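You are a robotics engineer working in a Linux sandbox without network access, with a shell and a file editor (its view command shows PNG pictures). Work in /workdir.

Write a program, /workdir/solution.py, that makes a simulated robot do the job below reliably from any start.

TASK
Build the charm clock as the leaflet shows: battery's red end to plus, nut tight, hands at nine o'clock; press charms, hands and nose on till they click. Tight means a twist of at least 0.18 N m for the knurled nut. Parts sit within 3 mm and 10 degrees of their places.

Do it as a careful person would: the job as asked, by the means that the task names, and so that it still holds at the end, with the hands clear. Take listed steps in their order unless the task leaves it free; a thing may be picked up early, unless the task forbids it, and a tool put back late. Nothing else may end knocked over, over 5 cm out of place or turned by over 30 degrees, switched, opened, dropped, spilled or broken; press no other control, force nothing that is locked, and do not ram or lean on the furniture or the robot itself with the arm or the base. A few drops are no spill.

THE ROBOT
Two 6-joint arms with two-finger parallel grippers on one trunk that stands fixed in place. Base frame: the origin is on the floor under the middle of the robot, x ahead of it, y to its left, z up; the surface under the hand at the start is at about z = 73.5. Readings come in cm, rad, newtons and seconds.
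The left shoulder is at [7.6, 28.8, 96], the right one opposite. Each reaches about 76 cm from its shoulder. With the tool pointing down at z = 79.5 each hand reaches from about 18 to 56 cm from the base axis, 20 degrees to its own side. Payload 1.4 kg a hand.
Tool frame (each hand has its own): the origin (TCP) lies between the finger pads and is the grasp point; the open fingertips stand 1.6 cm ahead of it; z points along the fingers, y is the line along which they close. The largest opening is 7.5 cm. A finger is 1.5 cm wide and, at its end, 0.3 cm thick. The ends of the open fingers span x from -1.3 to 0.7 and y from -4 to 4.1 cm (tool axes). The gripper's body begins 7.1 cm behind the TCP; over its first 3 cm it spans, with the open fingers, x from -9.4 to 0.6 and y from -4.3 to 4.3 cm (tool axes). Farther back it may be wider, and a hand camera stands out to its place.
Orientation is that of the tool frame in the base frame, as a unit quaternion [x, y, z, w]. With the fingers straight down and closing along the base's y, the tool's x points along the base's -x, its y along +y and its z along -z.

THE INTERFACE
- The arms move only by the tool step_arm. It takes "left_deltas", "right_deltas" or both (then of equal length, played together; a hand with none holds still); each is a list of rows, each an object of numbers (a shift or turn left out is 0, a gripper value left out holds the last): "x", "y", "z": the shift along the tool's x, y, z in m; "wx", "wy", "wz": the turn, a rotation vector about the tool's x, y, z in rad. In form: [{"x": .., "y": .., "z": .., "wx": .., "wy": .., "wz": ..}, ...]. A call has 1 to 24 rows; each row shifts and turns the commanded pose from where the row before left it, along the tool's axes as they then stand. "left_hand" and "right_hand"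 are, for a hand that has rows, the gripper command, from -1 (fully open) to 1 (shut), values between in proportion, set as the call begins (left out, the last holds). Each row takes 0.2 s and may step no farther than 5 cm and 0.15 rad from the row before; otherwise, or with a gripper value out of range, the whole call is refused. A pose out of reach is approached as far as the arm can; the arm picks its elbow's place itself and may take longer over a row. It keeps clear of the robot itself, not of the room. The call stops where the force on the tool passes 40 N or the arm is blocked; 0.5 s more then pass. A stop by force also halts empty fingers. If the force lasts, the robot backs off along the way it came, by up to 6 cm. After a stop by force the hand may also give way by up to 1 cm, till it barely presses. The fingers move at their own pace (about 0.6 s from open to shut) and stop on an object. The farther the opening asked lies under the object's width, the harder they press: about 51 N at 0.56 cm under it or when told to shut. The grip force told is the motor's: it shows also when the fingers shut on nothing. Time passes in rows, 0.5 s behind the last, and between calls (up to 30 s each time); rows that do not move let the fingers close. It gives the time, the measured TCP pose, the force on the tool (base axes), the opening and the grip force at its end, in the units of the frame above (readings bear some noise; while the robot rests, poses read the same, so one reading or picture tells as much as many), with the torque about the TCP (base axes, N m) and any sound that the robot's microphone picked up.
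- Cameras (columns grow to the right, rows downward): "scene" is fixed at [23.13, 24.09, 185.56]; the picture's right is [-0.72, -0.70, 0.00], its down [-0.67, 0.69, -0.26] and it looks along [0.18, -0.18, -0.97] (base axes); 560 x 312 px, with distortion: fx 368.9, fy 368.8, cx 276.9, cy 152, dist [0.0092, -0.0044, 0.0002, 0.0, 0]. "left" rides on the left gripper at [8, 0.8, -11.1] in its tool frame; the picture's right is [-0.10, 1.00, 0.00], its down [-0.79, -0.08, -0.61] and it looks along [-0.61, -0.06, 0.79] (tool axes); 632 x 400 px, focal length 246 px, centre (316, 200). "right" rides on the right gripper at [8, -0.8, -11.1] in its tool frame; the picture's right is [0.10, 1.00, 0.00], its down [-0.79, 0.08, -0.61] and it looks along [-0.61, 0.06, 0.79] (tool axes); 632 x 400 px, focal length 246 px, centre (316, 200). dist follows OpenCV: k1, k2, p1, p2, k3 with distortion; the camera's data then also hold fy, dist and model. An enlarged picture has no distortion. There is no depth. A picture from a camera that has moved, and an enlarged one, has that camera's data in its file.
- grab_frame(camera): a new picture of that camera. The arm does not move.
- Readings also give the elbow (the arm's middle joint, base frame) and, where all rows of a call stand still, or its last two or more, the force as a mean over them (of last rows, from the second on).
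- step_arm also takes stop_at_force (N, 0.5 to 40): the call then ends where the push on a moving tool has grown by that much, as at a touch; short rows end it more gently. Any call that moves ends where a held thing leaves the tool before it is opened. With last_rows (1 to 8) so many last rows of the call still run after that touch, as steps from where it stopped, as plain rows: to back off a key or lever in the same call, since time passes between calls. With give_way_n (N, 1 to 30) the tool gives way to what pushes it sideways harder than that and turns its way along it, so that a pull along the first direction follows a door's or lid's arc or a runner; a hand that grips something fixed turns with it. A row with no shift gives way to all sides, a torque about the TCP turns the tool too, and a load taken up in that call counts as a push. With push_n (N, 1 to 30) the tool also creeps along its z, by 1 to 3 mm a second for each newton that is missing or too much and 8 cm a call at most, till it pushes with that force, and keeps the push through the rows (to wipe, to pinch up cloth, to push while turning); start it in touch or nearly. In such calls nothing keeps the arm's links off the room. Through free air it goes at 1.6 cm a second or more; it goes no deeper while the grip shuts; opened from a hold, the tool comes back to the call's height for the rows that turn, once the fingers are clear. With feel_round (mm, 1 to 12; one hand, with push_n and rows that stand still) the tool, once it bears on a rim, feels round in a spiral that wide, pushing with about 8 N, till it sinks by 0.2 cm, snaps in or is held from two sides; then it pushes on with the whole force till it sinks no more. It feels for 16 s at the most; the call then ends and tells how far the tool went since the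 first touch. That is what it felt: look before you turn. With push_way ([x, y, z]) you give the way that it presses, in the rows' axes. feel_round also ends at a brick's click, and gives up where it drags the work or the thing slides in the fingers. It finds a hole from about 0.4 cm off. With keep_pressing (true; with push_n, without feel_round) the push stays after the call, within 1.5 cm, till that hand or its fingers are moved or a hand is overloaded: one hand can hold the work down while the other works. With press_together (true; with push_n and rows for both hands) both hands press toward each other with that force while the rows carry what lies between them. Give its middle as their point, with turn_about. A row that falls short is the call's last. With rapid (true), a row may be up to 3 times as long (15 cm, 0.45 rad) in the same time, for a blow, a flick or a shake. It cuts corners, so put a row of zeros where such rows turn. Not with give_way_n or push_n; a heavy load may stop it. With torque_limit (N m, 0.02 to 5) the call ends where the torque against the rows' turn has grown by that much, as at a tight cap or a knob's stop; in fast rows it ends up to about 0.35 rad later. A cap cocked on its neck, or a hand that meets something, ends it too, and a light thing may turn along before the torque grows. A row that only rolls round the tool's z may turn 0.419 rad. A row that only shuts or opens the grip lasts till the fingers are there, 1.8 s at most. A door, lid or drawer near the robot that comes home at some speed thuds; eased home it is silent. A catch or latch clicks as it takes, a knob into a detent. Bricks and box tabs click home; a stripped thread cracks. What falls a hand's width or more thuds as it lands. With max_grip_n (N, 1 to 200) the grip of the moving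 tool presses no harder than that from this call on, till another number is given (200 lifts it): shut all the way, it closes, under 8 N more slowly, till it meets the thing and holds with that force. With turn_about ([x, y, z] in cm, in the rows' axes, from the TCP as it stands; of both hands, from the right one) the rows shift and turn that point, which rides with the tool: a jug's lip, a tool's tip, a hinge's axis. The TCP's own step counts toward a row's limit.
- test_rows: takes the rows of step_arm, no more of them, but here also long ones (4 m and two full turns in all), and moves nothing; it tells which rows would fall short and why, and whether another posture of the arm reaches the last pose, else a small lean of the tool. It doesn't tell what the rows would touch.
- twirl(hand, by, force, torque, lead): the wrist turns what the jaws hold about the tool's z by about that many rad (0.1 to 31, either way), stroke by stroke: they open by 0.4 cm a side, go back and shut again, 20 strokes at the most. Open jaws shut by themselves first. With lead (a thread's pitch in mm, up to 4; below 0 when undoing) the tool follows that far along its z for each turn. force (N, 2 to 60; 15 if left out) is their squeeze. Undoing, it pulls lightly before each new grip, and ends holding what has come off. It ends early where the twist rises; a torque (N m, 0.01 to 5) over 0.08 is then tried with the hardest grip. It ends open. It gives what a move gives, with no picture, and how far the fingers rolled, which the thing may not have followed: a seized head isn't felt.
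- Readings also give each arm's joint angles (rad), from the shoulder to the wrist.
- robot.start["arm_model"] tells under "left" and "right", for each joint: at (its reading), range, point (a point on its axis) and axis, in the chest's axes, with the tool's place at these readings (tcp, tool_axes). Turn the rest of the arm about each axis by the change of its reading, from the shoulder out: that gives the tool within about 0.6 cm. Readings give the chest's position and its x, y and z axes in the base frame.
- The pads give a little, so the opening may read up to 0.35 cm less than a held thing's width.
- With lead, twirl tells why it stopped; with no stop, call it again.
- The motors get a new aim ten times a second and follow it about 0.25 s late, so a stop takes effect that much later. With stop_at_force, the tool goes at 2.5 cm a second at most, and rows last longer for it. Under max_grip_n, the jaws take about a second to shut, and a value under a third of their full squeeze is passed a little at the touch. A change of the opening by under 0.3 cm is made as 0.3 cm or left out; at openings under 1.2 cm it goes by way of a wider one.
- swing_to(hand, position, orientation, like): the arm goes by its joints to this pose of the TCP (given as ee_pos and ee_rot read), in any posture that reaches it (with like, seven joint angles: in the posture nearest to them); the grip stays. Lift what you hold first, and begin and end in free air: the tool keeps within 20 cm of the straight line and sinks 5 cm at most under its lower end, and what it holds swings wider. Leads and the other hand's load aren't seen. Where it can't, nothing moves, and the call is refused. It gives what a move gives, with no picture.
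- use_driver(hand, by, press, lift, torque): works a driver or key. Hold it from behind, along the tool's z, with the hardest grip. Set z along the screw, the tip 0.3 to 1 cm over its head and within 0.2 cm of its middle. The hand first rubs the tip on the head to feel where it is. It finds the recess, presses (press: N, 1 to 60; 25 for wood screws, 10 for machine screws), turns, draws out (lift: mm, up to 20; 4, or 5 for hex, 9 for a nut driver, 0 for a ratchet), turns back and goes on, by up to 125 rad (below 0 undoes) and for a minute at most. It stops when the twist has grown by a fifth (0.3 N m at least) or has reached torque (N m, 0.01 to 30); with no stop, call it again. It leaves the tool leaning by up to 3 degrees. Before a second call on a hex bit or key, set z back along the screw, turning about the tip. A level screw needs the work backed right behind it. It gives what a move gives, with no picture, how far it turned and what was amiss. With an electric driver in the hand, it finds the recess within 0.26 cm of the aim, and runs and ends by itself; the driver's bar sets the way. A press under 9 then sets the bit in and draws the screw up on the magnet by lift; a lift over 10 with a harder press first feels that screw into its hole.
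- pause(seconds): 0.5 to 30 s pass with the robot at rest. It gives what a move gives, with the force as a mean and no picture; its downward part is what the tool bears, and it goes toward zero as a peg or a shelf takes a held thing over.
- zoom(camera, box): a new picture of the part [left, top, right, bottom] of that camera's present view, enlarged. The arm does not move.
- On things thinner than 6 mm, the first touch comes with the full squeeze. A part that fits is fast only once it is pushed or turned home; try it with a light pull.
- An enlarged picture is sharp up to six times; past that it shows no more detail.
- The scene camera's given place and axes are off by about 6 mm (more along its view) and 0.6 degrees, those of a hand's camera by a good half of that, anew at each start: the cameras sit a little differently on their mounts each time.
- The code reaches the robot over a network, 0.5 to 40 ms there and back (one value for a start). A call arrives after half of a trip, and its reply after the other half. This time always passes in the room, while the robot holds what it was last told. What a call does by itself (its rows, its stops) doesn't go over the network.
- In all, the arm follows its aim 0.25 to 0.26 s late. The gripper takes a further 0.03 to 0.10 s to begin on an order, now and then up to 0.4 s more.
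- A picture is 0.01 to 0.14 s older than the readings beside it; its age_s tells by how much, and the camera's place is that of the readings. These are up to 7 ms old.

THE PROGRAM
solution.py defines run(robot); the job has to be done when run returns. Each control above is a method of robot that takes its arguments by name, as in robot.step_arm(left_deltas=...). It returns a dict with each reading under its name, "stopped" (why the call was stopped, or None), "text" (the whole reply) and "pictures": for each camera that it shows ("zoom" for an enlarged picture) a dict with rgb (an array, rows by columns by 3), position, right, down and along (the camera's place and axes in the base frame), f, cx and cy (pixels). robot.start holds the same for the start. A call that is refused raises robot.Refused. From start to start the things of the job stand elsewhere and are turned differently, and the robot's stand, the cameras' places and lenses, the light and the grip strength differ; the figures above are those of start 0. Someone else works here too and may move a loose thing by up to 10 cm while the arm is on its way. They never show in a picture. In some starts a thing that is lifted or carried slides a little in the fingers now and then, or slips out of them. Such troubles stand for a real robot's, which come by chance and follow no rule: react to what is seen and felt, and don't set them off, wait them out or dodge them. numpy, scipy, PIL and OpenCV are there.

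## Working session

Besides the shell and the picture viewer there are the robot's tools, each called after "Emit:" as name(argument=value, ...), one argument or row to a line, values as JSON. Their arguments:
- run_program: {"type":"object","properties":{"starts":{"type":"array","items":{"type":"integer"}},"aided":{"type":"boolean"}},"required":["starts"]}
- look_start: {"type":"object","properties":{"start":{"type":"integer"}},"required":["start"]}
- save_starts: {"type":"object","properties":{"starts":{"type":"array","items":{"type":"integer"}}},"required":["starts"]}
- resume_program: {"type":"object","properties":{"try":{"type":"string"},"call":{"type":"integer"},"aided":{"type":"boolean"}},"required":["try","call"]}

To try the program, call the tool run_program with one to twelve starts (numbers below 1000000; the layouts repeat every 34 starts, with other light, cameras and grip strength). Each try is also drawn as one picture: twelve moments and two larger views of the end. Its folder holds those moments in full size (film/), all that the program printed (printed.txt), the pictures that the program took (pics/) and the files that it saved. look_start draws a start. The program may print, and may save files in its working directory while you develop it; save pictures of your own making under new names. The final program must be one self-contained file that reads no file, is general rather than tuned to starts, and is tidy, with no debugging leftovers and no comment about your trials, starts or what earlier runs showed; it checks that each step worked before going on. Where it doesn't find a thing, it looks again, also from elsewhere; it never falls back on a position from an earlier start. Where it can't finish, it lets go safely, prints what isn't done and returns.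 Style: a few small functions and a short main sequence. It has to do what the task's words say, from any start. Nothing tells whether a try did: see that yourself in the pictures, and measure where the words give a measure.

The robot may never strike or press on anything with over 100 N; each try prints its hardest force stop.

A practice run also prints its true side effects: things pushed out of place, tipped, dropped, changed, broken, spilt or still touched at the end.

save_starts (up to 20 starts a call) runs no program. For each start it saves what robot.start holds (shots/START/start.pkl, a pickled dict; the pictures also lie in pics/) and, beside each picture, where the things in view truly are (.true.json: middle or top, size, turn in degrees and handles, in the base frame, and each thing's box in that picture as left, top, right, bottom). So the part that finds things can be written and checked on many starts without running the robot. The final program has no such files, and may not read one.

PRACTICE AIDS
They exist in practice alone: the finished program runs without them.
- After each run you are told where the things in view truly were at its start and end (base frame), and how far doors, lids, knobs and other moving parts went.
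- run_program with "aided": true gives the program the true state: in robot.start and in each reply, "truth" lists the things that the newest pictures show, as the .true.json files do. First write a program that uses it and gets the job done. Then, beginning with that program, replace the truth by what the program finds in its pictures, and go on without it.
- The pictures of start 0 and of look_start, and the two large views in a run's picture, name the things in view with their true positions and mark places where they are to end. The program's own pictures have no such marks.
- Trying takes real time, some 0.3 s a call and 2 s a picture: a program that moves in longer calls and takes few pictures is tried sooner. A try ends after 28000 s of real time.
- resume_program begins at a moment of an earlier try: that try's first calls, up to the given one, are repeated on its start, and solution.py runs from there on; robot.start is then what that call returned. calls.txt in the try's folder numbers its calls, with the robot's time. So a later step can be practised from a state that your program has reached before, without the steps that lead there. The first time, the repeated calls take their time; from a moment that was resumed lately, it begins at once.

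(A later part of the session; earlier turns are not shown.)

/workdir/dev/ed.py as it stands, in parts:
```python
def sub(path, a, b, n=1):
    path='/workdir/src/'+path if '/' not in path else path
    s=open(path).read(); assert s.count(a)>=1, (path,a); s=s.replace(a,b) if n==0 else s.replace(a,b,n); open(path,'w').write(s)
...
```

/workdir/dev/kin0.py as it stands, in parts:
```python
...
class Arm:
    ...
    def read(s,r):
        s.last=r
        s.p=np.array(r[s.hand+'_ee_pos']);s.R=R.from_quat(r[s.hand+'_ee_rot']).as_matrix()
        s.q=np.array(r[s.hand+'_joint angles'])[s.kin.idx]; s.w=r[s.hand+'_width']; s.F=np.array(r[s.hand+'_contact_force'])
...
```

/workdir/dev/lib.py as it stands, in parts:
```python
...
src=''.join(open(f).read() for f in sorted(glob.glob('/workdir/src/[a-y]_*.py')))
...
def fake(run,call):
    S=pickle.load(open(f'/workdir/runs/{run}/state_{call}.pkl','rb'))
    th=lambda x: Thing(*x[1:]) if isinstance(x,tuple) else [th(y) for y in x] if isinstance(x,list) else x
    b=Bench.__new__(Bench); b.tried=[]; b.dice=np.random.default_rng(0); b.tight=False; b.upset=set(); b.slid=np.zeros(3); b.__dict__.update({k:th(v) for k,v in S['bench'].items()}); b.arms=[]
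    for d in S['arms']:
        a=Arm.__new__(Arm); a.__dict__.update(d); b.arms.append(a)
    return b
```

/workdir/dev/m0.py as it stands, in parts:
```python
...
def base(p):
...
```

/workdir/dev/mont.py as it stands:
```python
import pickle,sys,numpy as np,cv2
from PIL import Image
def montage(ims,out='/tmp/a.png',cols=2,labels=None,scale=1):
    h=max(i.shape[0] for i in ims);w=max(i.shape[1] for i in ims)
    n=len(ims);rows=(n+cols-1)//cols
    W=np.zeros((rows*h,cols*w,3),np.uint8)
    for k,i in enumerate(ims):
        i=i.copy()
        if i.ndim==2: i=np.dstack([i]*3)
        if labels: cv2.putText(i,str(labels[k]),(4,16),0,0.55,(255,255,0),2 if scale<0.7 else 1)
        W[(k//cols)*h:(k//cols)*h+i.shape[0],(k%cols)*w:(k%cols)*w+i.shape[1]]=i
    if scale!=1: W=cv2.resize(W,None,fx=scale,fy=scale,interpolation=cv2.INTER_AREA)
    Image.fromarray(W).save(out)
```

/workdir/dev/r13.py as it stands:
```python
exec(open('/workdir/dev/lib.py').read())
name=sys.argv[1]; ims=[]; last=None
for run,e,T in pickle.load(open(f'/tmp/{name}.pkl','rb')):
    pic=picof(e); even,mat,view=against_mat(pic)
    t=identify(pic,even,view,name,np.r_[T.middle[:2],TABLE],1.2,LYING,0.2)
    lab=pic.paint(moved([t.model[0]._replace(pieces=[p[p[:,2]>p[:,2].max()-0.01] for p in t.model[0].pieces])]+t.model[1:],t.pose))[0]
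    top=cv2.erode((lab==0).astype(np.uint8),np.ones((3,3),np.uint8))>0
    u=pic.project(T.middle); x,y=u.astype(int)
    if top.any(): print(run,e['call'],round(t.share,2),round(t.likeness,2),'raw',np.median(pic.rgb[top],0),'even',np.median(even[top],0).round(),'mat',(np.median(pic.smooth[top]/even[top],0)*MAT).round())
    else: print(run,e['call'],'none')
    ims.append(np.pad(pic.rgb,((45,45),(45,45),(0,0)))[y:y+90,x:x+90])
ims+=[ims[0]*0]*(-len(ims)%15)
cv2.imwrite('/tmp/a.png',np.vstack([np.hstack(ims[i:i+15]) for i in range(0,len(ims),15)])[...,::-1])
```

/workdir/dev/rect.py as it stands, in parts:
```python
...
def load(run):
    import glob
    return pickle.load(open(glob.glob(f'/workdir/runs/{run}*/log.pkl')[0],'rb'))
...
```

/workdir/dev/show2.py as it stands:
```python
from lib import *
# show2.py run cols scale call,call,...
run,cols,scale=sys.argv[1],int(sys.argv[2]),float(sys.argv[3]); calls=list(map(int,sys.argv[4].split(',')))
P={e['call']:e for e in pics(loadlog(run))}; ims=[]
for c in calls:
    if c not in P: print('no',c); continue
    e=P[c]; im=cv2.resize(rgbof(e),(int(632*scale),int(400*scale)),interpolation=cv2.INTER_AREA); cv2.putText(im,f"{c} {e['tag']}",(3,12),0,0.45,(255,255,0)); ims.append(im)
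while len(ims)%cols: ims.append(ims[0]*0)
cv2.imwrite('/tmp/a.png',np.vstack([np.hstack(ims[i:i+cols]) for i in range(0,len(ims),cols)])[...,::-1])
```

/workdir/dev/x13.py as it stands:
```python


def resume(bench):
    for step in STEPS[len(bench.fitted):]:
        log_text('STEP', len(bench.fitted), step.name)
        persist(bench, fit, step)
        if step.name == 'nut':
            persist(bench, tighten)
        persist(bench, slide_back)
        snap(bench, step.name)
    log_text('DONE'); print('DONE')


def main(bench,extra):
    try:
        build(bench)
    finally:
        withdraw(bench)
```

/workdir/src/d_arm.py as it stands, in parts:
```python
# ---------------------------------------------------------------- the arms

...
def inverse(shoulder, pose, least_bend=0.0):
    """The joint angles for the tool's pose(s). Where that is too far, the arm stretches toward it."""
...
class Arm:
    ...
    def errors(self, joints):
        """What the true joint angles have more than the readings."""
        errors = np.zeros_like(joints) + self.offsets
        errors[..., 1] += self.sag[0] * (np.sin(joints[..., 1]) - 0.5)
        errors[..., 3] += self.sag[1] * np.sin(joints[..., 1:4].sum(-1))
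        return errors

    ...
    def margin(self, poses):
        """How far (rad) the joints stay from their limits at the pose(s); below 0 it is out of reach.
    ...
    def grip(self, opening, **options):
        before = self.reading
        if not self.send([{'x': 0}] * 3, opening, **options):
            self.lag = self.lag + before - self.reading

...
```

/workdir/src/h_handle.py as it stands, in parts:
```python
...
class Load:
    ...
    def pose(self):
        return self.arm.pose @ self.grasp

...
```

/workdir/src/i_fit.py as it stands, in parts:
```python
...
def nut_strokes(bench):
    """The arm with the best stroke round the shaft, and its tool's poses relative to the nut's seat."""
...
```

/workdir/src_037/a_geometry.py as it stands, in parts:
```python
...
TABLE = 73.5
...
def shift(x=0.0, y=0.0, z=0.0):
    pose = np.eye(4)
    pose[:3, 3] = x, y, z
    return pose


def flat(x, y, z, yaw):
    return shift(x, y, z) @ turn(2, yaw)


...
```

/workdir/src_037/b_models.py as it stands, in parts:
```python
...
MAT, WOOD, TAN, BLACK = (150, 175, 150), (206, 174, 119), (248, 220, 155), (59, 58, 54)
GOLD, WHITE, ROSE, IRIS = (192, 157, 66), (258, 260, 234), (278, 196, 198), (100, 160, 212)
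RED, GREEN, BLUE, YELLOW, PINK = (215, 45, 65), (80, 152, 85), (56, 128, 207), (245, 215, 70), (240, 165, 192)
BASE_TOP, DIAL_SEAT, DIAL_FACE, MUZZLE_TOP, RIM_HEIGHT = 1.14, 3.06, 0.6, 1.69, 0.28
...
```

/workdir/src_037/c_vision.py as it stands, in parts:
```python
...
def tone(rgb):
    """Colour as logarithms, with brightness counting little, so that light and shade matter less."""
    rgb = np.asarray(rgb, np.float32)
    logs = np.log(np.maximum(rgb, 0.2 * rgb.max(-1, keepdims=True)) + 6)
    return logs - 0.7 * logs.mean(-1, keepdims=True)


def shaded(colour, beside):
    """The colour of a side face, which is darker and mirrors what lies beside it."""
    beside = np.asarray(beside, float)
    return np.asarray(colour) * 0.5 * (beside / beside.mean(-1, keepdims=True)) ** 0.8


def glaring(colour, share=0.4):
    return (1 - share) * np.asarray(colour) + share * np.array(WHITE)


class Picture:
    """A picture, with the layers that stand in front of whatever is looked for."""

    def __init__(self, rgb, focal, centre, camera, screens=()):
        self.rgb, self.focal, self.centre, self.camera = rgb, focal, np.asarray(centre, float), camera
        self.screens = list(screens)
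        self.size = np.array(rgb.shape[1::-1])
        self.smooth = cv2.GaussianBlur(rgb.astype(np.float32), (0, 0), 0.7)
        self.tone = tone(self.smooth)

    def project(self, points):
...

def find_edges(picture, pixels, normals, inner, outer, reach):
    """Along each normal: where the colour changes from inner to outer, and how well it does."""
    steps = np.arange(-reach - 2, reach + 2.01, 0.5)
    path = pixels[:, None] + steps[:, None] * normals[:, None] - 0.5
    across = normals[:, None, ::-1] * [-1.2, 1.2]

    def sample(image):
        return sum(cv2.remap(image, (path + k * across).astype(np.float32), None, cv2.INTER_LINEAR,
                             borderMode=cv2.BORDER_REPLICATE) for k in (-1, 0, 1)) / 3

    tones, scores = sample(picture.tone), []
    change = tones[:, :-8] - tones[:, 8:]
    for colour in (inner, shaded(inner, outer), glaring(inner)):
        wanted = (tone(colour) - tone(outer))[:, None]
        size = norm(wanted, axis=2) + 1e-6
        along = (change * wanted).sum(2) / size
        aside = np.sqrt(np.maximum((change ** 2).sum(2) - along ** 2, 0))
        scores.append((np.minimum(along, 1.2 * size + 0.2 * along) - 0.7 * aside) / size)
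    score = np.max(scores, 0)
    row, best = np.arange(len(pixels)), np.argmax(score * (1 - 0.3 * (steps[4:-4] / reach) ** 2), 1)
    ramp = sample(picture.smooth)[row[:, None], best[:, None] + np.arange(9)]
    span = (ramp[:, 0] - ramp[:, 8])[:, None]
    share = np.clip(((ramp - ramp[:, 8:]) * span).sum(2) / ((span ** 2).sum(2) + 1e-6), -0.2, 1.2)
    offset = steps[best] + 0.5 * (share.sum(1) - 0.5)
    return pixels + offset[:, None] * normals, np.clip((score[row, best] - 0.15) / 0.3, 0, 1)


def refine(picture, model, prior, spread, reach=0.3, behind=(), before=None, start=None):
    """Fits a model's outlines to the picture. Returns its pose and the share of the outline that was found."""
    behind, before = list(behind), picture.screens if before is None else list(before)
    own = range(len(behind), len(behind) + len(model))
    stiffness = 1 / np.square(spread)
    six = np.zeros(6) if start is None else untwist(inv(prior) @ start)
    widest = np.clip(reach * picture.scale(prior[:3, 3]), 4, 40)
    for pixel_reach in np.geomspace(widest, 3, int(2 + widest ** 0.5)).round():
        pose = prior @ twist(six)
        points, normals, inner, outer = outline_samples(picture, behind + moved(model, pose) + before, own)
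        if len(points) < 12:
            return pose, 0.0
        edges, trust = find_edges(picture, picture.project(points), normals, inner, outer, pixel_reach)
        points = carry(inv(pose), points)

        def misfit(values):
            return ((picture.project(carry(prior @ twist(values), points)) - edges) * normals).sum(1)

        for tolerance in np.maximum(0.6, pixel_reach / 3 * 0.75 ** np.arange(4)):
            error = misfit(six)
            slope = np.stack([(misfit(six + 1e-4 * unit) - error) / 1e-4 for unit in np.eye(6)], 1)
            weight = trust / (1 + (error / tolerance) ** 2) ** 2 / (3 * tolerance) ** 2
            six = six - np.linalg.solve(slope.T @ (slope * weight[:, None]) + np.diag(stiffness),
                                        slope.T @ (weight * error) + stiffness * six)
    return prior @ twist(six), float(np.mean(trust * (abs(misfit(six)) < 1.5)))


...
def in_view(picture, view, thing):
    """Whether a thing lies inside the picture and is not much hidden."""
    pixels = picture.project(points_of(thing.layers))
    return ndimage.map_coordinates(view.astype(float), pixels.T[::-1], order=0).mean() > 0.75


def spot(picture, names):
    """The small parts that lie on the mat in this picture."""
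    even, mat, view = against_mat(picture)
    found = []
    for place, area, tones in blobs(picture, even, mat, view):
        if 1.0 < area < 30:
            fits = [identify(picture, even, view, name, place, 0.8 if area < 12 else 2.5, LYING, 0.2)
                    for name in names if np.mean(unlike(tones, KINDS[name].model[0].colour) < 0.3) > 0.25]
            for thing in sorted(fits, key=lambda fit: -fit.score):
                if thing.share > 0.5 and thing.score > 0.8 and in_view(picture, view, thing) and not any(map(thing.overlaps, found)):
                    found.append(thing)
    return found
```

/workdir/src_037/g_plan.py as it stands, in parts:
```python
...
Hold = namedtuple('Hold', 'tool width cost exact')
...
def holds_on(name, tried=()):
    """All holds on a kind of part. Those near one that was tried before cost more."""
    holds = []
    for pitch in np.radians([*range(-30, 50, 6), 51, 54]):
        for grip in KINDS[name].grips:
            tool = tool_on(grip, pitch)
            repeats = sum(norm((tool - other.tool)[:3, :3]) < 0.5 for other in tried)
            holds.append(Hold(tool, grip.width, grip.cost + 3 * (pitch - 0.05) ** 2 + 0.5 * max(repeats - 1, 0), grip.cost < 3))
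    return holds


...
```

```bash
cd /workdir/dev; cat > /tmp/p1.py <<'EOF'
import inspect
_s=src[src.index('def find_edges'):src.index('def refine')]
exec(_s.replace("(inner, shaded(inner, outer), glaring(inner))","(inner, shaded(inner, outer), glaring(inner), glaring(inner, 0.7 * (inner.max(1, keepdims=True) / 245) ** 2))"))
EOF
cat > /tmp/p2.py <<'EOF'
exec(open('/tmp/p1.py').read())
def unlike(tones, colour):
    looks = [colour, shaded(colour, MAT), np.multiply(colour, 0.6), np.minimum(glaring(colour, 0.25), [190, 205, 195]),
             np.minimum(glaring(colour, 0.7 * (max(colour) / 245) ** 2), [235, 255, 235]),
             *(glaring(colour, share) for share in (0.12, 0.25, 0.4, 0.65, 1))]
    return (norm(tones[..., None, :] - tone(looks), axis=-1) + [0, 0.03, 0.03, 0.06, 0.06, 0.02, 0.04, 0.05, 0.09, 0.12]).min(-1)
EOF
sed -i 's/^name=sys.argv\[1\]; /exec(open(sys.argv[2]).read()) if sys.argv[2:] else 0\nname=sys.argv[1]; /' r13.py
(python r13.py 'yellow bear' /tmp/p1.py | sort -k3 -n | head -14 | cut -c1-100 > /tmp/o1) & python r13.py 'yellow bear' /tmp/p2.py | sort -k3 -n | head -14 | cut -c1-100; wait; echo; cat /tmp/o1
```

```text
037_start38 79 0.0 0.0 raw [254. 253. 142.] even [170. 192. 119.] mat [222. 230. 180.]
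036_start13 78 0.35 0.14 raw [250.5 233.  129.5] even [208. 204. 113.] mat [178. 197. 170.]
037_start42 76 0.51 0.18 raw [245. 244. 177.] even [240. 257. 196.] mat [150. 162. 128.]
037_start42 77 0.54 0.14 raw [255. 254. 191.] even [232. 249. 196.] mat [160. 174. 137.]
036_start1 77 0.6 0.11 raw [228. 215. 118.] even [197. 196. 108.] mat [173. 191. 167.]
036_start13 38 0.64 0.23 raw [243.  217.  102.5] even [210. 200.  95.] mat [173. 189. 162.]
036_start15 37 0.65 0.33 raw [222. 200. 112.] even [234. 218. 121.] mat [142. 160. 139.]
036_start1 72 0.68 0.19 raw [246. 233. 132.] even [200. 202. 112.] mat [185. 203. 177.]
037_start52 82 0.68 0.37 raw [248. 226. 160.] even [265. 253. 171.] mat [140. 156. 139.]
036_start1 76 0.69 0.23 raw [214. 188.  70.] even [224. 204.  77.] mat [144. 161. 139.]
036_start11 79 0.7 0.26 raw [237. 226. 153.] even [233. 222. 143.] mat [153. 178. 160.]
036_start10 80 0.71 0.14 raw [239. 222. 128.] even [192. 196. 115.] mat [186. 198. 168.]
036_start11 78 0.71 0.26 raw [236. 225. 152.] even [232. 221. 142.] mat [152. 178. 160.]
036_start13 39 0.72 0.33 raw [255. 233. 116.] even [209. 204. 101.] mat [182. 199. 172.]

037_start38 79 0.0 0.0 raw [254. 253. 142.] even [170. 192. 119.] mat [222. 230. 180.]
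036_start13 78 0.35 0.14 raw [250.5 233.  129.5] even [208. 204. 113.] mat [178. 197. 170.]
037_start42 76 0.52 0.11 raw [245. 244. 177.] even [240. 258. 196.] mat [149. 162. 128.]
037_start42 77 0.54 0.08 raw [255. 254. 191.] even [232. 249. 196.] mat [160. 174. 137.]
036_start1 77 0.6 0.11 raw [228. 215. 118.] even [197. 196. 108.] mat [173. 191. 167.]
036_start13 38 0.64 0.22 raw [243.  217.  102.5] even [210. 200.  95.] mat [173. 189. 162.]
036_start15 37 0.65 0.32 raw [222. 200. 112.] even [234. 218. 121.] mat [142. 160. 139.]
036_start1 72 0.68 0.18 raw [246. 233. 132.] even [200. 202. 112.] mat [185. 203. 177.]
037_start52 82 0.68 0.36 raw [248. 226. 160.] even [265. 253. 171.] mat [140. 156. 139.]
036_start1 76 0.69 0.23 raw [214. 188.  70.] even [224. 204.  77.] mat [144. 161. 139.]
036_start11 79 0.7 0.24 raw [237. 226. 153.] even [233. 222. 143.] mat [153. 178. 160.]
036_start10 80 0.71 0.13 raw [239. 222. 128.] even [192. 196. 115.] mat [186. 198. 168.]
036_start11 78 0.71 0.24 raw [236. 225. 152.] even [232. 221. 142.] mat [152. 178. 160.]
036_start13 39 0.72 0.32 raw [255. 233. 116.] even [209. 204. 101.] mat [182. 199. 172.]
```

```bash
cd /workdir/dev; cat > /tmp/p3.py <<'EOF'
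exec(open('/tmp/p2.py').read())
_s=src[src.index('def spot'):src.index('# ---------------------------------------------------------------- the arms')]
exec(_s.replace("thing.share > 0.5 and thing.score > 0.8","thing.share > 0.35 and thing.score > 0.5"))
EOF
nohup python r15.py len /tmp/p3.py > /tmp/r15_len.txt 2>&1 &
echo started
```

```text
started
```

Emit:
resume_program(
  try="037_start39",
  call=981,
  aided=true,
)

```text
start 39: the program ran to its end; ended at 2598 s after 499 calls; force stops 0; side effects: none; picture: runs/039_start39/film.png
truly, at the start (base frame, cm): bear face dial middle [44.0, 30.6, 74.3], turned 159.0 degrees; clock battery middle [69.5, 20.6, 74.2], turned 121.0 degrees; knurled nut middle [64.4, 6.7, 73.9], turned 28.0 degrees; red bear charm middle [38.7, -12.3, 74.0], turned -77.0 degrees; pink heart charm middle [45.3, -12.7, 74.0], turned -82.0 degrees; gold star charm middle [54.7, -19.0, 74.0], turned -149.0 degrees; yellow bear charm middle [56.4, -41.7, 74.0], turned 11.0 degrees; gold star charm middle [37.1, -29.8, 74.0], turned -123.0 degrees; pink heart charm middle [49.0, -22.3, 74.0], turned -74.0 degrees; blue bear charm middle [32.7, -10.4, 74.0], turned -104.0 degrees; pink heart charm middle [41.5, -18.8, 74.0], turned -95.0 degrees; gold star charm middle [37.4, -24.5, 74.0], turned -72.0 degrees; green bear charm middle [54.6, -9.5, 74.0], turned -9.0 degrees; gold star charm middle [41.1, -35.2, 74.0], turned 153.0 degrees; pink heart charm middle [49.8, -13.0, 74.0], turned -95.0 degrees; hour hand middle [63.9, -11.8, 73.9], turned 64.0 degrees
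truly, at the end (base frame, cm): bear face dial middle [50.1, 5.6, 77.4], turned -92.0 degrees; knurled nut middle [50.1, 5.6, 78.7], turned -144.0 degrees; red bear charm middle [58.5, 5.4, 77.8], turned -91.0 degrees; pink heart charm middle [57.3, 9.6, 77.8], turned -91.0 degrees; gold star charm middle [54.6, 12.7, 77.8], turned -92.0 degrees; yellow bear charm middle [49.9, -2.7, 77.8], turned -92.0 degrees; gold star charm middle [45.6, -1.5, 77.8], turned 125.0 degrees; pink heart charm middle [42.7, 1.7, 77.8], turned -91.0 degrees; blue bear charm middle [41.9, 5.9, 77.8], turned -92.0 degrees; pink heart charm middle [43.0, 10.0, 77.8], turned -92.0 degrees; gold star charm middle [46.0, 12.9, 77.8], turned 124.0 degrees; green bear charm middle [50.4, 13.9, 77.8], turned -92.0 degrees; gold star charm middle [54.2, -1.7, 77.8], turned -92.0 degrees; pink heart charm middle [57.1, 1.3, 77.8], turned -91.0 degrees; hour hand middle [50.2, 7.3, 79.8], turned -91.0 degrees; minute hand middle [52.9, 5.5, 80.8], turned -92.0 degrees
DONE
```

```bash
cd /workdir; grep -v -E "down|near|round|clock 0|press|touch" runs/039_start39/text.txt | cut -c1-200 | head -70; cat /tmp/r15_len.txt
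```

```text
[981] STEP 14 star
[1060] on clock star 0.0 0.0 [7.5  0.   3.66] 0.0
[1063] on clock star 0.0 0.0 [ 7.5  -0.    3.66] 0.0
[1067] on clock star 0.0 0.0 [7.5  0.   3.66] 0.0
[1072] on clock star 0.0 0.0 [7.5  0.   3.66] 0.0
[1075] on clock star 0.36 0.1 [13.32 -5.73  3.77] 4.14
[1078] on clock star 0.0 0.0 [7.5  0.   3.66] 0.0
[1089] slide [-4.5  -7.79  0.  ] left 4.52 18.0
[1090] slid [-3.81 -5.63  0.  ] [0.3, 5.7, 1.6]
[1099] TROUBLE no star is to be seen within reach
[1180] on clock star 0.0 0.0 [7.5  0.   3.66] 0.0
[1183] on clock star 0.0 0.0 [7.5  0.   3.66] 0.0
[1187] on clock star 0.39 0.06 [-0.77 10.79  3.6 ] 2.22
[1192] on clock star 0.0 0.0 [7.5  0.   3.66] 0.0
[1195] on clock star 0.0 0.0 [7.5  0.   3.66] 0.0
[1199] on clock star 0.28 0.24 [ 3.87 10.86  3.67] 1.68
[1208] slide [-0.69 13.43  0.  ] left 4.52 18.0
[1209] slid [-3.9   5.93  0.  ] [1.2, -3.1, -1.0]
[1218] TROUBLE no star is to be seen within reach
[1220] route star [58.85 -2.62] 1.53 right [42. -6.] pitch 30.0 width 2.85
[1224] hover star 0.98 0.45 0.98 [ 0.28 -0.05  0.05] 0.13 z 0.05
[1242] gripped 0.0 2.85 [ 0.21 -0.07 -0.03] 0.0
[1245] route star [59.11 -2.7 ] 1.57 right [42. -6.] pitch 30.0 width 2.85
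[1247] hover star 0.95 0.54 0.02 [1.02 2.15 0.05] 7.51 z 0.03
[1247] route star [60.13 -0.53] 12.29 right [42. -6.] pitch 36.0 width 2.85
[1249] hover star 0.93 0.47 0.94 [ 0.12  0.1  -0.  ] -71.79 z 0.03
[1263] gripped 2.72 2.85 [-0.09 -0.1  -0.02] 54.8
[1264] held star [0.1, 0.94, 0.18, 0.1, 0.93, 0.95, 0.92, 0.05, 0.03, 0.03] [ 0.23 -0.08  0.37  0.03 -0.38 -0.09] 2.72
[1264]    grasp error [-0.22  0.08 -0.21] tips 0.39
[1267] held star [0.96] [-0.01 -0.    0.   -0.03 -0.02 -0.19] 2.72
[1268] put [-0.11 -0.16 -0.11] [0.1, 0.3, 0.8]
[1271] route star [41.89 -6.16] 0.02 left final pitch 0.0 width 2.85
[1276] hover star 0.96 0.45 0.96 [-0.32  0.2   0.17] -75.93 z 0.17
[1282] gripped 2.72 2.85 [-0.48  0.07 -0.08] 53.6
[1283] held star [0.83] [-0.02 -0.22  0.2  -0.21  0.31 -2.04] 2.72
[1283]    grasp error [-0.01  0.35 -0.14] tips 0.45
[1288] held star [0.62] [-0.    0.03 -0.04  0.05  0.27  0.47] 2.72
[1294]    MISS star left aim [0. 0.] miss [-2.5   0.87  3.16] tips 0.49
[1299] held star [0.59] [-0.   -0.   -0.01  0.01  0.17 -0.01] 2.72
[1305]    MISS star left aim [ 1.   -0.43] miss [-0.51 -0.19  1.18] tips 0.49
[1313] truth [([42.5, 18.0, 77.8], [77.2, 78.3], 124.0, 0)] [42.55 18.11 77.21] -91.63
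[1320] slide [ 3.9  -5.93 -0.  ] left 4.52 -6.0
[1321] slid [-0.37  0.68  0.  ] [-3.6, 3.2, 0.5]
[1325] SNAP star
[1325] STEP 15 hour hand
[1325] route hour hand [ 64.69 -10.43] 2.59 right [32. 14.] pitch 42.0 width 1.48
[1329] hover hour hand 0.91 0.62 0.9 [ 0.16  0.24 -0.09] 0.32 z -0.11
[1335] gripped 1.36 1.48 [ 0.08 -0.23 -0.03] 56.1
[1336] held hour hand [0.67] [-0.02 -0.1  -0.07 -0.36 -0.36 -0.57] 1.36
[1336]    grasp error [ 0.07  0.36 -0.02] tips 0.23
[1339] held hour hand [0.68] [-0.02 -0.12 -0.04 -0.23 -0.3   0.14] 1.36
[1340] put [ 0.45 -0.27 -0.09] [0.2, -1.4, 1.5]
[1343] route hour hand [32.45 13.73] 0.48 left final pitch 18.0 width 1.48
[1347] hover hour hand 0.97 0.52 0.47 [-0.13 -0.58 -0.26] 0.42 z -0.26
[1353] gripped 1.36 1.48 [-0.08  0.09 -0.07] 48.7
[1354] held hour hand [0.95] [-0.01  0.    0.01  0.29 -0.04  1.41] 1.36
[1354]    grasp error [-0.   -0.03 -0.09] tips 0.15
[1359] held hour hand [0.9] [ 0.    0.01  0.01 -0.06 -0.08 -0.01] 1.36
[1367]    MISS hour hand left aim [0. 0.] miss [ 0.15 -0.94  0.11] tips 0.15
[1375] truth [([50.1, 7.4, 79.8], [79.4, 80.3], -91.0, 0)] [50.06  5.5  79.47] -1.77
[1375] SNAP hour hand
[1375] STEP 16 minute hand
[1375] route minute hand [ 66.3  -28.01] 2.92 right [ 28. -12.] pitch 42.0 width 1.48
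[1379] hover minute hand 0.92 0.51 0.9 [ 0.1  -0.35  0.28] 0.73 z 0.2
[1397] gripped 1.32 1.48 [ 0.12 -0.04  0.25] 55.5
[1398] held minute hand [0.88] [-0.08  0.07 -0.1   0.2  -0.34 -0.03] 1.32
[1398]    grasp error [ 0.09 -0.05  0.2 ] tips 0.45
[1402] held minute hand [0.9] [ 0.01 -0.03 -0.02 -0.02 -0.08 -0.09] 1.32
[1403] put [-0.2  -0.11 -0.06] [-0.4, -0.8, 3.4]
[1406] route minute hand [ 27.8  -12.11] 0.42 left final pitch 18.0 width 1.48
battery      hit   71 miss   9 false   0 badyaw 0 share [0.78 0.92] like [0.37 0.47] never {('037_start46', (np.float64(64.0), np.float64(18.0))), ('037_start34', (np.float64(63.0), np.float64(9.0))), ('037_start34', (np.float64(66.0), np.float64(12.0)))}
nut          hit   86 miss   0 false   9 badyaw 0 share [0.92 0.98] like [0.46 0.55] never 
green bear   hit  106 miss   0 false   1 badyaw 0 share [0.85 0.95] like [0.18 0.39] never 
blue bear    hit   86 miss   1 false   0 badyaw 0 share [0.68 0.82] like [0.29 0.42] never 
yellow bear  hit   57 miss   1 false   1 badyaw 0 share [0.66 0.85] like [0.17 0.44] never 
red bear     hit   72 miss   3 false   0 badyaw 0 share [0.85 0.93] like [0.24 0.49] never 
heart        hit  359 miss   1 false  16 badyaw 2 share [0.66 0.93] like [0.22 0.52] never 
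star         hit  333 miss   5 false  14 badyaw 0 share [0.7  0.89] like [0.24 0.56] never 
hour hand    hit   88 miss   0 false  49 badyaw 1 share [0.78 0.99] like [0.3  0.51] never 
Traceback (most recent call last):
  File "/workdir/dev/r15.py", line 21, in <module>
    print(f'{n:12} hit {len(h):4} miss {sum(x[4]=="miss" for x in r):3} false {sum(x[4]=="false" for x in r):3} badyaw {sum(x[7]>0.25 for x in h)} share {np.percentile([x[5] for x in h],[5,50]).round(2)} like {np.percentile([x[6] for x in h],[5,50]).round(2)}',
                                                                                                                                                          ~~~~~~~~~~~~~^^^^^^^^^^^^^^^^^^^^^^^^^^
IndexError: index -1 is out of bounds for axis 0 with size 0
```

View /workdir/runs/039_start39/film.png

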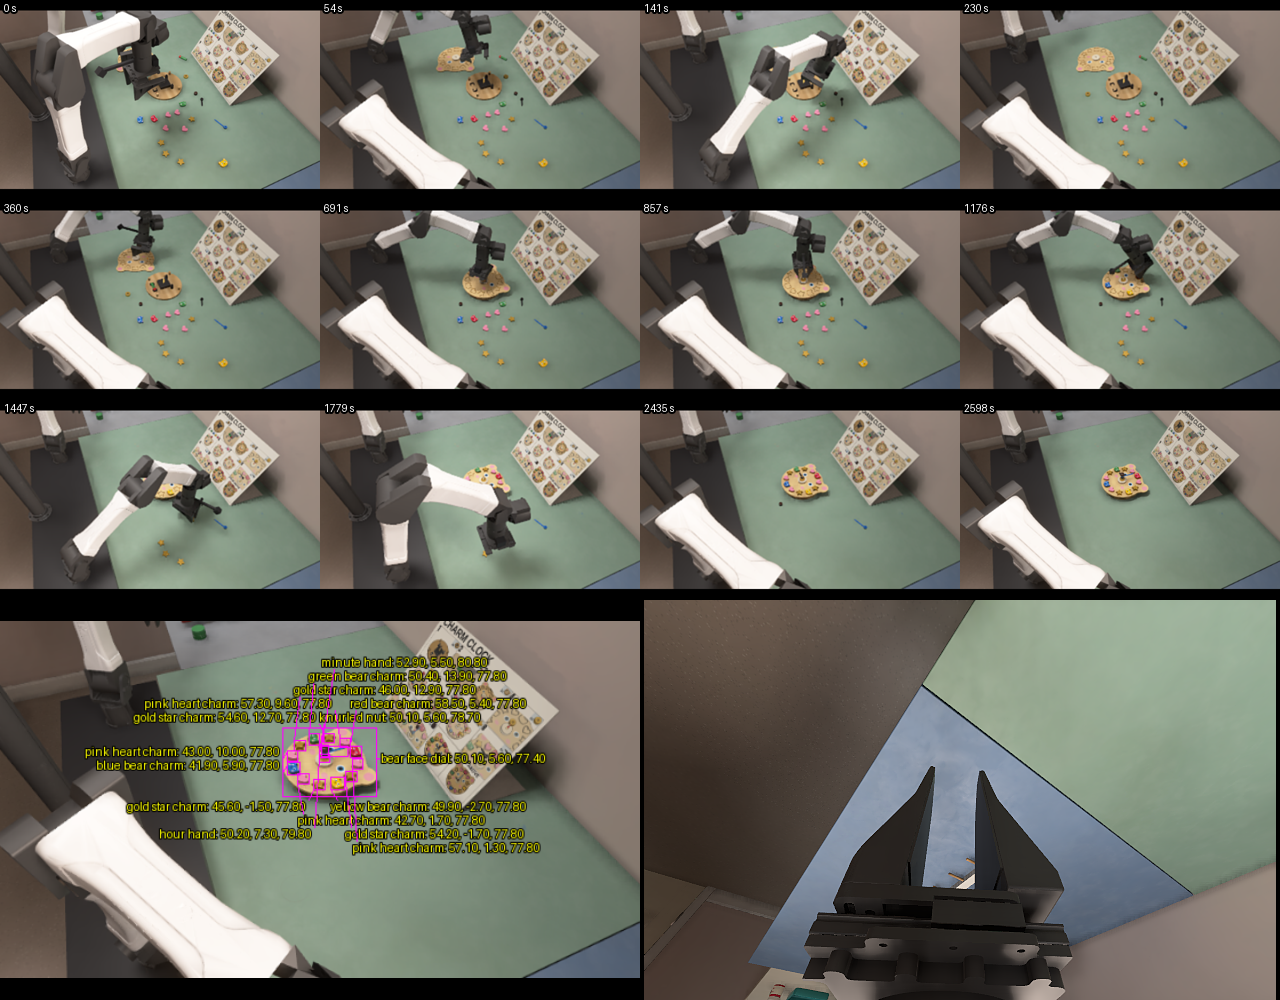

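```bash
cd /workdir; awk -F'[][]' '$2>=1220 && $2<=1265' runs/039_start39/text.txt | cut -c1-170 | head -30; cd dev; python - <<'EOF'
import pickle, numpy as np
R=pickle.load(open('/tmp/det_len.pkl','rb')); B=pickle.load(open('/tmp/det_base.pkl','rb'))
for n in ['nut','green bear','yellow bear','red bear','blue bear','heart','star']:
    print(n,'false',sorted([(round(x[5],2),round(x[6],2)) for x in R if x[2]==n and x[4]=='false'],key=lambda t:-sum(t))[:9])
    print('    weak hits',sorted([(round(x[5],2),round(x[6],2)) for x in R if x[2]==n and x[4]=='hit'],key=sum)[:7])
    s=lambda x:x[5]>0.5 and x[5]+x[6]>0.8
    print('    strict: hit',sum(s(x) for x in R if x[2]==n and x[4]=='hit'),'false',sum(s(x) for x in R if x[2]==n and x[4]=='false'),'base',sum(x[2]==n and x[4]=='hit' for x in B),sum(x[2]==n and x[4]=='false' for x in B))
EOF
python show2.py 039_start39 4 0.5 1224,1227,1231,1235,1239,1247,1249,1260
```

```text
[1220] clock 0.91 [-0.06 -0.06 -0.03 -0.11  0.09 -0.05] z 0.0
[1220] route star [58.85 -2.62] 1.53 right [42. -6.] pitch 30.0 width 2.85
[1224] hover star 0.98 0.45 0.98 [ 0.28 -0.05  0.05] 0.13 z 0.05
[1227]    round 0.96 by reading [0.28 0.24 0.36] seen [0.31 0.27 0.38]
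[1231]    round 0.91 by reading [-0.26 -0.13  0.17] seen [-0.26 -0.1   0.18]
[1235]    round 0.93 by reading [-0.25 -0.21 -0.57] seen [-0.23 -0.24 -0.57]
[1239]    round 0.92 by reading [ 0.04 -0.07 -0.12] seen [ 0.02 -0.08 -0.07]
[1242] gripped 0.0 2.85 [ 0.21 -0.07 -0.03] 0.0
[1245] route star [59.11 -2.7 ] 1.57 right [42. -6.] pitch 30.0 width 2.85
[1247] hover star 0.95 0.54 0.02 [1.02 2.15 0.05] 7.51 z 0.03
[1247] route star [60.13 -0.53] 12.29 right [42. -6.] pitch 36.0 width 2.85
[1249] hover star 0.93 0.47 0.94 [ 0.12  0.1  -0.  ] -71.79 z 0.03
[1252]    round 0.96 by reading [0.23 0.04 0.1 ] seen [0.19 0.07 0.13]
[1256]    round 0.97 by reading [-0.36 -0.13 -0.53] seen [-0.33 -0.13 -0.53]
[1260]    round 0.94 by reading [-0.04  0.05  0.18] seen [-0.02  0.02  0.16]
[1263] gripped 2.72 2.85 [-0.09 -0.1  -0.02] 54.8
[1264] held star [0.1, 0.94, 0.18, 0.1, 0.93, 0.95, 0.92, 0.05, 0.03, 0.03] [ 0.23 -0.08  0.37  0.03 -0.38 -0.09] 2.72
[1264]    grasp error [-0.22  0.08 -0.21] tips 0.39
nut false [(0.55, 0.32), (0.51, 0.35), (0.5, 0.32), (0.4, 0.28), (0.38, 0.3), (0.46, 0.21), (0.5, 0.12), (0.4, 0.18), (0.39, 0.16)]
    weak hits [(0.94, 0.43), (0.97, 0.42), (0.97, 0.42), (0.97, 0.43), (0.91, 0.5), (0.91, 0.51), (0.95, 0.48)]
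    strict: hit 86 false 2 base 86 2
green bear false [(0.42, 0.19)]
    weak hits [(0.44, 0.14), (0.58, 0.17), (0.63, 0.23), (0.83, 0.14), (0.92, 0.1), (0.88, 0.17), (0.93, 0.13)]
    strict: hit 104 false 0 base 104 0
yellow bear false [(0.39, 0.12)]
    weak hits [(0.51, 0.14), (0.54, 0.19), (0.7, 0.14), (0.69, 0.19), (0.69, 0.2), (0.77, 0.12), (0.67, 0.26)]
    strict: hit 55 false 0 base 55 0
red bear false []
    weak hits [(0.65, 0.18), (0.9, 0.21), (0.92, 0.19), (0.93, 0.22), (0.94, 0.25), (0.94, 0.28), (0.82, 0.43)]
    strict: hit 72 false 0 base 71 0
blue bear false []
    weak hits [(0.6, 0.11), (0.64, 0.21), (0.64, 0.23), (0.71, 0.21), (0.7, 0.32), (0.71, 0.33), (0.66, 0.4)]
    strict: hit 85 false 0 base 85 0
heart false [(0.86, 0.14), (0.8, 0.17), (0.65, 0.2), (0.7, 0.14), (0.62, 0.21), (0.61, 0.19), (0.63, 0.13), (0.55, 0.21), (0.36, 0.33)]
    weak hits [(0.67, 0.09), (0.68, 0.16), (0.77, 0.18), (0.85, 0.16), (0.7, 0.32), (0.86, 0.19), (0.87, 0.18)]
    strict: hit 358 false 6 base 358 4
star false [(0.85, 0.2), (0.48, 0.35), (0.52, 0.29), (0.51, 0.25), (0.59, 0.15), (0.43, 0.29), (0.47, 0.22), (0.48, 0.21), (0.55, 0.13)]
    weak hits [(0.6, 0.08), (0.63, 0.08), (0.62, 0.14), (0.65, 0.12), (0.68, 0.13), (0.76, 0.1), (0.75, 0.14)]
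    strict: hit 329 false 2 base 329 2
```

View /tmp/a.png

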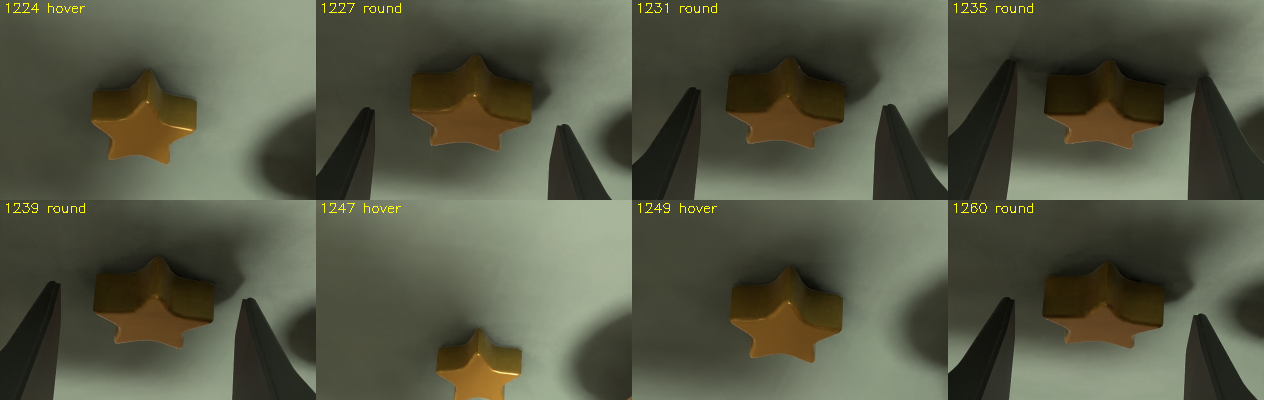

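```bash
cd /workdir/dev; cat > /tmp/e3.py <<'EOF'
import sys; sys.path.insert(0,'/workdir/dev')
from ed import *
sub('c_vision.py', '''

class Picture:''', '''

def bleached(colour):
    """A colour in glare so strong that the light ones are overexposed."""
    return glaring(colour, 0.7 * (np.max(colour, -1, keepdims=True) / 245) ** 2)


class Picture:''')
sub('c_vision.py', "(inner, shaded(inner, outer), glaring(inner)):", "(inner, shaded(inner, outer), glaring(inner), bleached(inner)):")
sub('c_vision.py', '''             *(glaring(colour, share) for share in (0.12, 0.25, 0.4, 0.65, 1))]
    return (norm(tones[..., None, :] - tone(looks), axis=-1) + [0, 0.03, 0.03, 0.06, 0.02, 0.04, 0.05, 0.09, 0.12]).min(-1)''',
'''             np.minimum(bleached(colour), [235, 255, 235]), *(glaring(colour, share) for share in (0.12, 0.25, 0.4, 0.65, 1))]
    return (norm(tones[..., None, :] - tone(looks), axis=-1) + np.array([0, 3, 3, 6, 6, 2, 4, 5, 9, 12]) / 100).min(-1)''')
sub('c_vision.py', '''    """The small parts that lie on the mat in this picture."""''', '''    """The small parts that lie on the mat in this picture. Less is asked of bears, as glare can wash out their markings."""''')
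sub('c_vision.py', '''                if thing.share > 0.5 and thing.score > 0.8 and in_view(picture, view, thing) and not any(map(thing.overlaps, found)):
''', '''                share, score = (0.42, 0.55) if thing.name.endswith('bear') else (0.5, 0.8)
                if thing.share > share and thing.score > score and in_view(picture, view, thing) and not any(map(thing.overlaps, found)):
''')
EOF
python /tmp/e3.py; python - <<'EOF'
exec(open('/workdir/dev/lib.py').read())
for n,c in dict(TAN=TAN,WHITE=WHITE,ROSE=ROSE,GOLD=GOLD,WOOD=WOOD,PINK=PINK,YELLOW=YELLOW,RED=RED,BLUE=BLUE,GREEN=GREEN,BLACK=BLACK).items(): print(n,bleached(np.array(c,float)), norm(tone(bleached(np.array(c,float)))-tone(MAT)).round(2), norm(tone(bleached(np.array(c,float)))-tone(TAN)).round(2))
EOF
cat bm9.py | head -50
```

```text
TAN [255.17 248.69 211.66] 0.25 0.21
WHITE [258. 260. 234.] 0.25 0.28
ROSE [259.97 253.68 230.45] 0.26 0.27
GOLD [220.37 201.28 138.22] 0.33 0.06
WOOD [231.73 216.56 175.91] 0.24 0.14
PINK [252.09 228.81 220.21] 0.26 0.26
YELLOW [254.1 246.5 184.8] 0.28 0.12
RED [238.18 160.9  156.1 ] 0.4 0.24
BLUE [156.94 193.96 220.49] 0.26 0.56
GREEN [127.96 181.1  125.15] 0.17 0.4
BLACK [67.08 66.2  61.31] 0.45 0.63
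from lib import *
import collections
D=pickle.load(open('/tmp/hovers.pkl','rb')); R=pickle.load(open(f'/tmp/H_{sys.argv[1]}.pkl','rb'))
bad=[x for x in R if x[2]<0.6 or x[5]>10]
print(collections.Counter((D[x[1]]['run'],x[0]) for x in bad))
ims=[]; n=collections.Counter()
for x in bad:
    e=D[x[1]]; n[e['run'],x[0]]+=1
    if n[e['run'],x[0]]>2: continue
    p=picof(e); im=overlay(p,[Thing(x[0],x[6],x[2])]); im=np.ascontiguousarray(cv2.resize(im,(316,200))); cv2.putText(im,f"{e['run']} {e['call']} {x[0]} {x[2]:.2f}",(2,12),0,0.4,(255,0,0)); ims.append(im)
while len(ims)%5: ims.append(np.zeros_like(ims[0]))
cv2.imwrite('/tmp/a.png',np.vstack([np.hstack(ims[i:i+5]) for i in range(0,len(ims),5)])[...,::-1])
```

```bash
cd /workdir; cat > /tmp/pit.py <<'EOF'
import glob,re,collections,numpy as np
S=collections.defaultdict(list)
for f in glob.glob('runs/03[3-7]_start*/text.txt'):
    pitch=None;n=0;name=None
    for l in open(f):
        m=re.search(r'route (.*?) \[.*final pitch (-?[\d.]+)',l)
        if m: pitch=float(m[2]); name=m[1]; n=0
        if 'MISS' in l: n+=1
        if pitch is not None and n and ('truth' in l or 'TROUBLE' in l):
            if any(w in name for w in ('bear','heart','star')): S[round(pitch)].append(n if 'truth' in l else -n)
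            n=0
for p in sorted(S):
    a=np.array(S[p]); print(p,len(a),'mean tries',abs(a).mean().round(2),'first',(a==1).mean().round(2),'>=4',(abs(a)>=4).sum(),'failed',(a<0).sum())
EOF
python /tmp/pit.py
```

```text
-18 3 mean tries 8.0 first 0.0 >=4 3 failed 3
-6 7 mean tries 1.29 first 0.86 >=4 0 failed 0
0 104 mean tries 1.39 first 0.68 >=4 1 failed 2
6 27 mean tries 1.56 first 0.67 >=4 1 failed 0
12 32 mean tries 1.28 first 0.78 >=4 0 failed 0
18 46 mean tries 1.72 first 0.67 >=4 4 failed 2
24 35 mean tries 1.4 first 0.71 >=4 1 failed 1
30 18 mean tries 1.5 first 0.67 >=4 1 failed 1
36 2 mean tries 1.0 first 1.0 >=4 0 failed 0
42 2 mean tries 1.0 first 1.0 >=4 0 failed 0
```

```bash
cd /workdir/dev; cat > /tmp/e4.py <<'EOF'
import sys; sys.path.insert(0,'/workdir/dev')
from ed import *
sub('g_plan.py', '''            holds.append(Hold(tool, grip.width, grip.cost + 3 * (pitch - 0.05) ** 2 + 0.5 * max(repeats - 1, 0), grip.cost < 3))
''', '''            cost = grip.cost + (3 if pitch > -0.15 else 12) * (pitch - 0.05) ** 2 + 0.5 * max(repeats - 1, 0)
            holds.append(Hold(tool, grip.width, cost, grip.cost < 3))
''')
EOF
python /tmp/e4.py; cat > /tmp/ns.py <<'EOF'
exec(open('/workdir/dev/lib.py').read())
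for r in sorted(glob.glob('/workdir/runs/03[67]_start*')):
    c=sorted(int(re.findall(r'state_(\d+)',f)[0]) for f in glob.glob(r+'/state_*'))[0]
    b=fake(r.split('/')[-1],c); arm,tools=nut_strokes(b); axis=b.base.pose@shift(z=DIAL_SEAT+MUZZLE_TOP); P=shift(*axis[:3,3])@tools
    j=inverse(arm.shoulder,P); rd=j-arm.errors(j)
    print(r.split('/')[-1],b.base.pose[:2,3],arm.side,len(tools),np.degrees(np.arcsin(-tools[0][2,0])).round(),arm.margin(P).min().round(2),np.degrees(rd[:,2].min()).round())
EOF
python /tmp/ns.py | head -30; cd ..; dev/mk.sh dev/x13.py; cp -r src src_040
```

```text
Traceback (most recent call last):
  File "/tmp/ns.py", line 1, in <module>
    exec(open('/workdir/dev/lib.py').read())
    ~~~~^^^^^^^^^^^^^^^^^^^^^^^^^^^^^^^^^^^^
  File "<string>", line 4, in <module>
ModuleNotFoundError: No module named 'mont'
```

```bash
cd /workdir/dev; cp /tmp/ns.py s1.py; python s1.py | head -30
```

```text
036_start1 [50.83  9.93] left 61 6.0 0.21 50.0
036_start10 [45.91  9.9 ] left 62 6.0 0.21 68.0
036_start11 [45.37 -0.23] left 58 11.0 0.2 48.0
036_start13 [50.87 20.  ] left 62 6.0 0.21 66.0
036_start14 [45.94 -0.05] left 60 9.0 0.2 48.0
036_start15 [45.78 19.98] left 62 6.0 0.2 87.0
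036_start16 [45.77  9.85] left 61 6.0 0.22 75.0
036_start17 [51.13  5.07] left 60 11.0 0.2 48.0
036_start3 [45.66  9.91] left 62 6.0 0.21 73.0
036_start6 [45.92  4.95] left 62 6.0 0.21 62.0
036_start7 [45.9  15.16] left 62 6.0 0.22 84.0
036_start9 [51.03  4.81] left 37 26.0 0.2 49.0
037_start11 [45.32 -0.22] left 58 11.0 0.2 49.0
037_start16 [45.77  9.83] left 61 6.0 0.22 75.0
037_start34 [45.74 -0.17] left 62 6.0 0.2 50.0
037_start36 [45.66  4.83] left 62 6.0 0.21 65.0
037_start38 [46.01  4.94] left 61 6.0 0.25 57.0
037_start39 [50.81  4.93] left 46 17.0 0.2 48.0
037_start42 [46.22 -0.01] left 61 9.0 0.21 49.0
037_start46 [45.86  9.93] left 62 6.0 0.21 72.0
037_start51 [51.15  5.07] left 60 11.0 0.21 49.0
037_start52 [45.68 -0.16] left 60 9.0 0.22 51.0
037_start53 [45.64  9.87] left 61 6.0 0.21 68.0
037_start9 [51.02  4.82] left 37 26.0 0.21 50.0
```

```bash
cd /workdir/dev; cat > s2.py <<'EOF'
exec(open('/workdir/dev/lib.py').read())
for r in sorted(glob.glob('/workdir/runs/03[67]_start*'))[::2]:
    c=sorted(int(re.findall(r'state_(\d+)',f)[0]) for f in glob.glob(r+'/state_*'))[0]
    b=fake(r.split('/')[-1],c); out=[]
    for xy in ((50.9,0),(52,0),(55.7,0),(55.7,10)):
        b.base.pose=flat(*xy,TABLE,-np.pi/2)
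        try:
            arm,tools=nut_strokes(b); axis=b.base.pose@shift(z=DIAL_SEAT+MUZZLE_TOP); P=shift(*axis[:3,3])@tools
            j=inverse(arm.shoulder,P); rd=j-arm.errors(j)
            out.append(f"{arm.side[0]} n{len(tools)} p{np.degrees(np.arcsin(-tools[0][2,0])):.0f} m{arm.margin(P).min():.2f} b{np.degrees(rd[:,2].min()):.0f}")
        except Trouble as t: out.append(str(t))
    print(r.split('/')[-1],out)
EOF
python s2.py | head -30; cd ..; python - <<'EOF'
import glob,re
for k in range(20):
    for f in sorted(glob.glob(f'/workdir/runs/0*_start{k}/text.txt'))[::-1]:
        m=re.findall(r'cal 8 [\d.]+ \[(.*?)\]',open(f).read())
        if m: print(k,m[0],end=' | '); break
EOF
```

```text
036_start1 ['l n37 p26 m0.21 b49', 'l n36 p29 m0.20 b48', 'l n31 p37 m0.20 b48', 'l n40 p26 m0.20 b48']
036_start11 ['l n34 p29 m0.21 b49', 'l n35 p34 m0.20 b48', 'l n24 p34 m0.20 b48', 'l n34 p26 m0.20 b49']
036_start14 ['r n37 p26 m0.20 b48', 'r n35 p29 m0.21 b49', 'r n31 p37 m0.20 b48', 'l n36 p26 m0.21 b49']
036_start16 ['l n36 p23 m0.20 b48', 'l n34 p26 m0.20 b48', 'l n32 p37 m0.21 b48', 'l n38 p23 m0.21 b49']
036_start3 ['l n38 p29 m0.20 b48', 'l n34 p29 m0.21 b49', 'l n30 p37 m0.21 b49', 'l n38 p26 m0.21 b49']
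036_start7 ['r n42 p23 m0.20 b48', 'r n39 p26 m0.20 b48', 'r n31 p32 m0.20 b48', 'l n40 p23 m0.20 b48']
037_start11 ['l n34 p29 m0.21 b49', 'l n30 p29 m0.20 b49', 'l n26 p37 m0.22 b51', 'l n34 p26 m0.20 b49']
037_start34 ['r n40 p23 m0.21 b49', 'r n38 p26 m0.20 b48', 'l n32 p34 m0.20 b49', 'l n40 p20 m0.21 b49']
037_start38 ['r n38 p26 m0.20 b48', 'r n36 p29 m0.20 b48', 'r n29 p34 m0.20 b48', 'l n36 p26 m0.20 b48']
037_start42 ['l n36 p26 m0.20 b48', 'l n34 p29 m0.21 b49', 'l n30 p37 m0.21 b49', 'l n37 p26 m0.20 b48']
037_start51 ['l n39 p23 m0.20 b48', 'l n36 p26 m0.21 b50', 'l n31 p34 m0.21 b49', 'l n42 p23 m0.20 b48']
037_start53 ['r n36 p26 m0.21 b49', 'r n32 p26 m0.20 b48', 'r n28 p34 m0.20 b48', 'l n35 p29 m0.21 b49']
0 45.73 -0.16 | 1 50.83  9.93 | 2 45.65  4.85 | 3 45.66  9.91 | 4 45.98  4.96 | 5 50.83  4.85 | 6 45.92  4.95 | 7 45.9  15.16 | 8 46.19 -0.   | 9 51.02  4.82 | 10 45.91  9.9  | 11 45.32 -0.22 | 12 45.86  9.99 | 13 50.87 20.   | 14 45.94 -0.05 | 15 45.78 19.98 | 16 45.77  9.83 | 17 51.13  5.07 | 18 45.69 -0.16 | 19 45.65  9.83 | 
```

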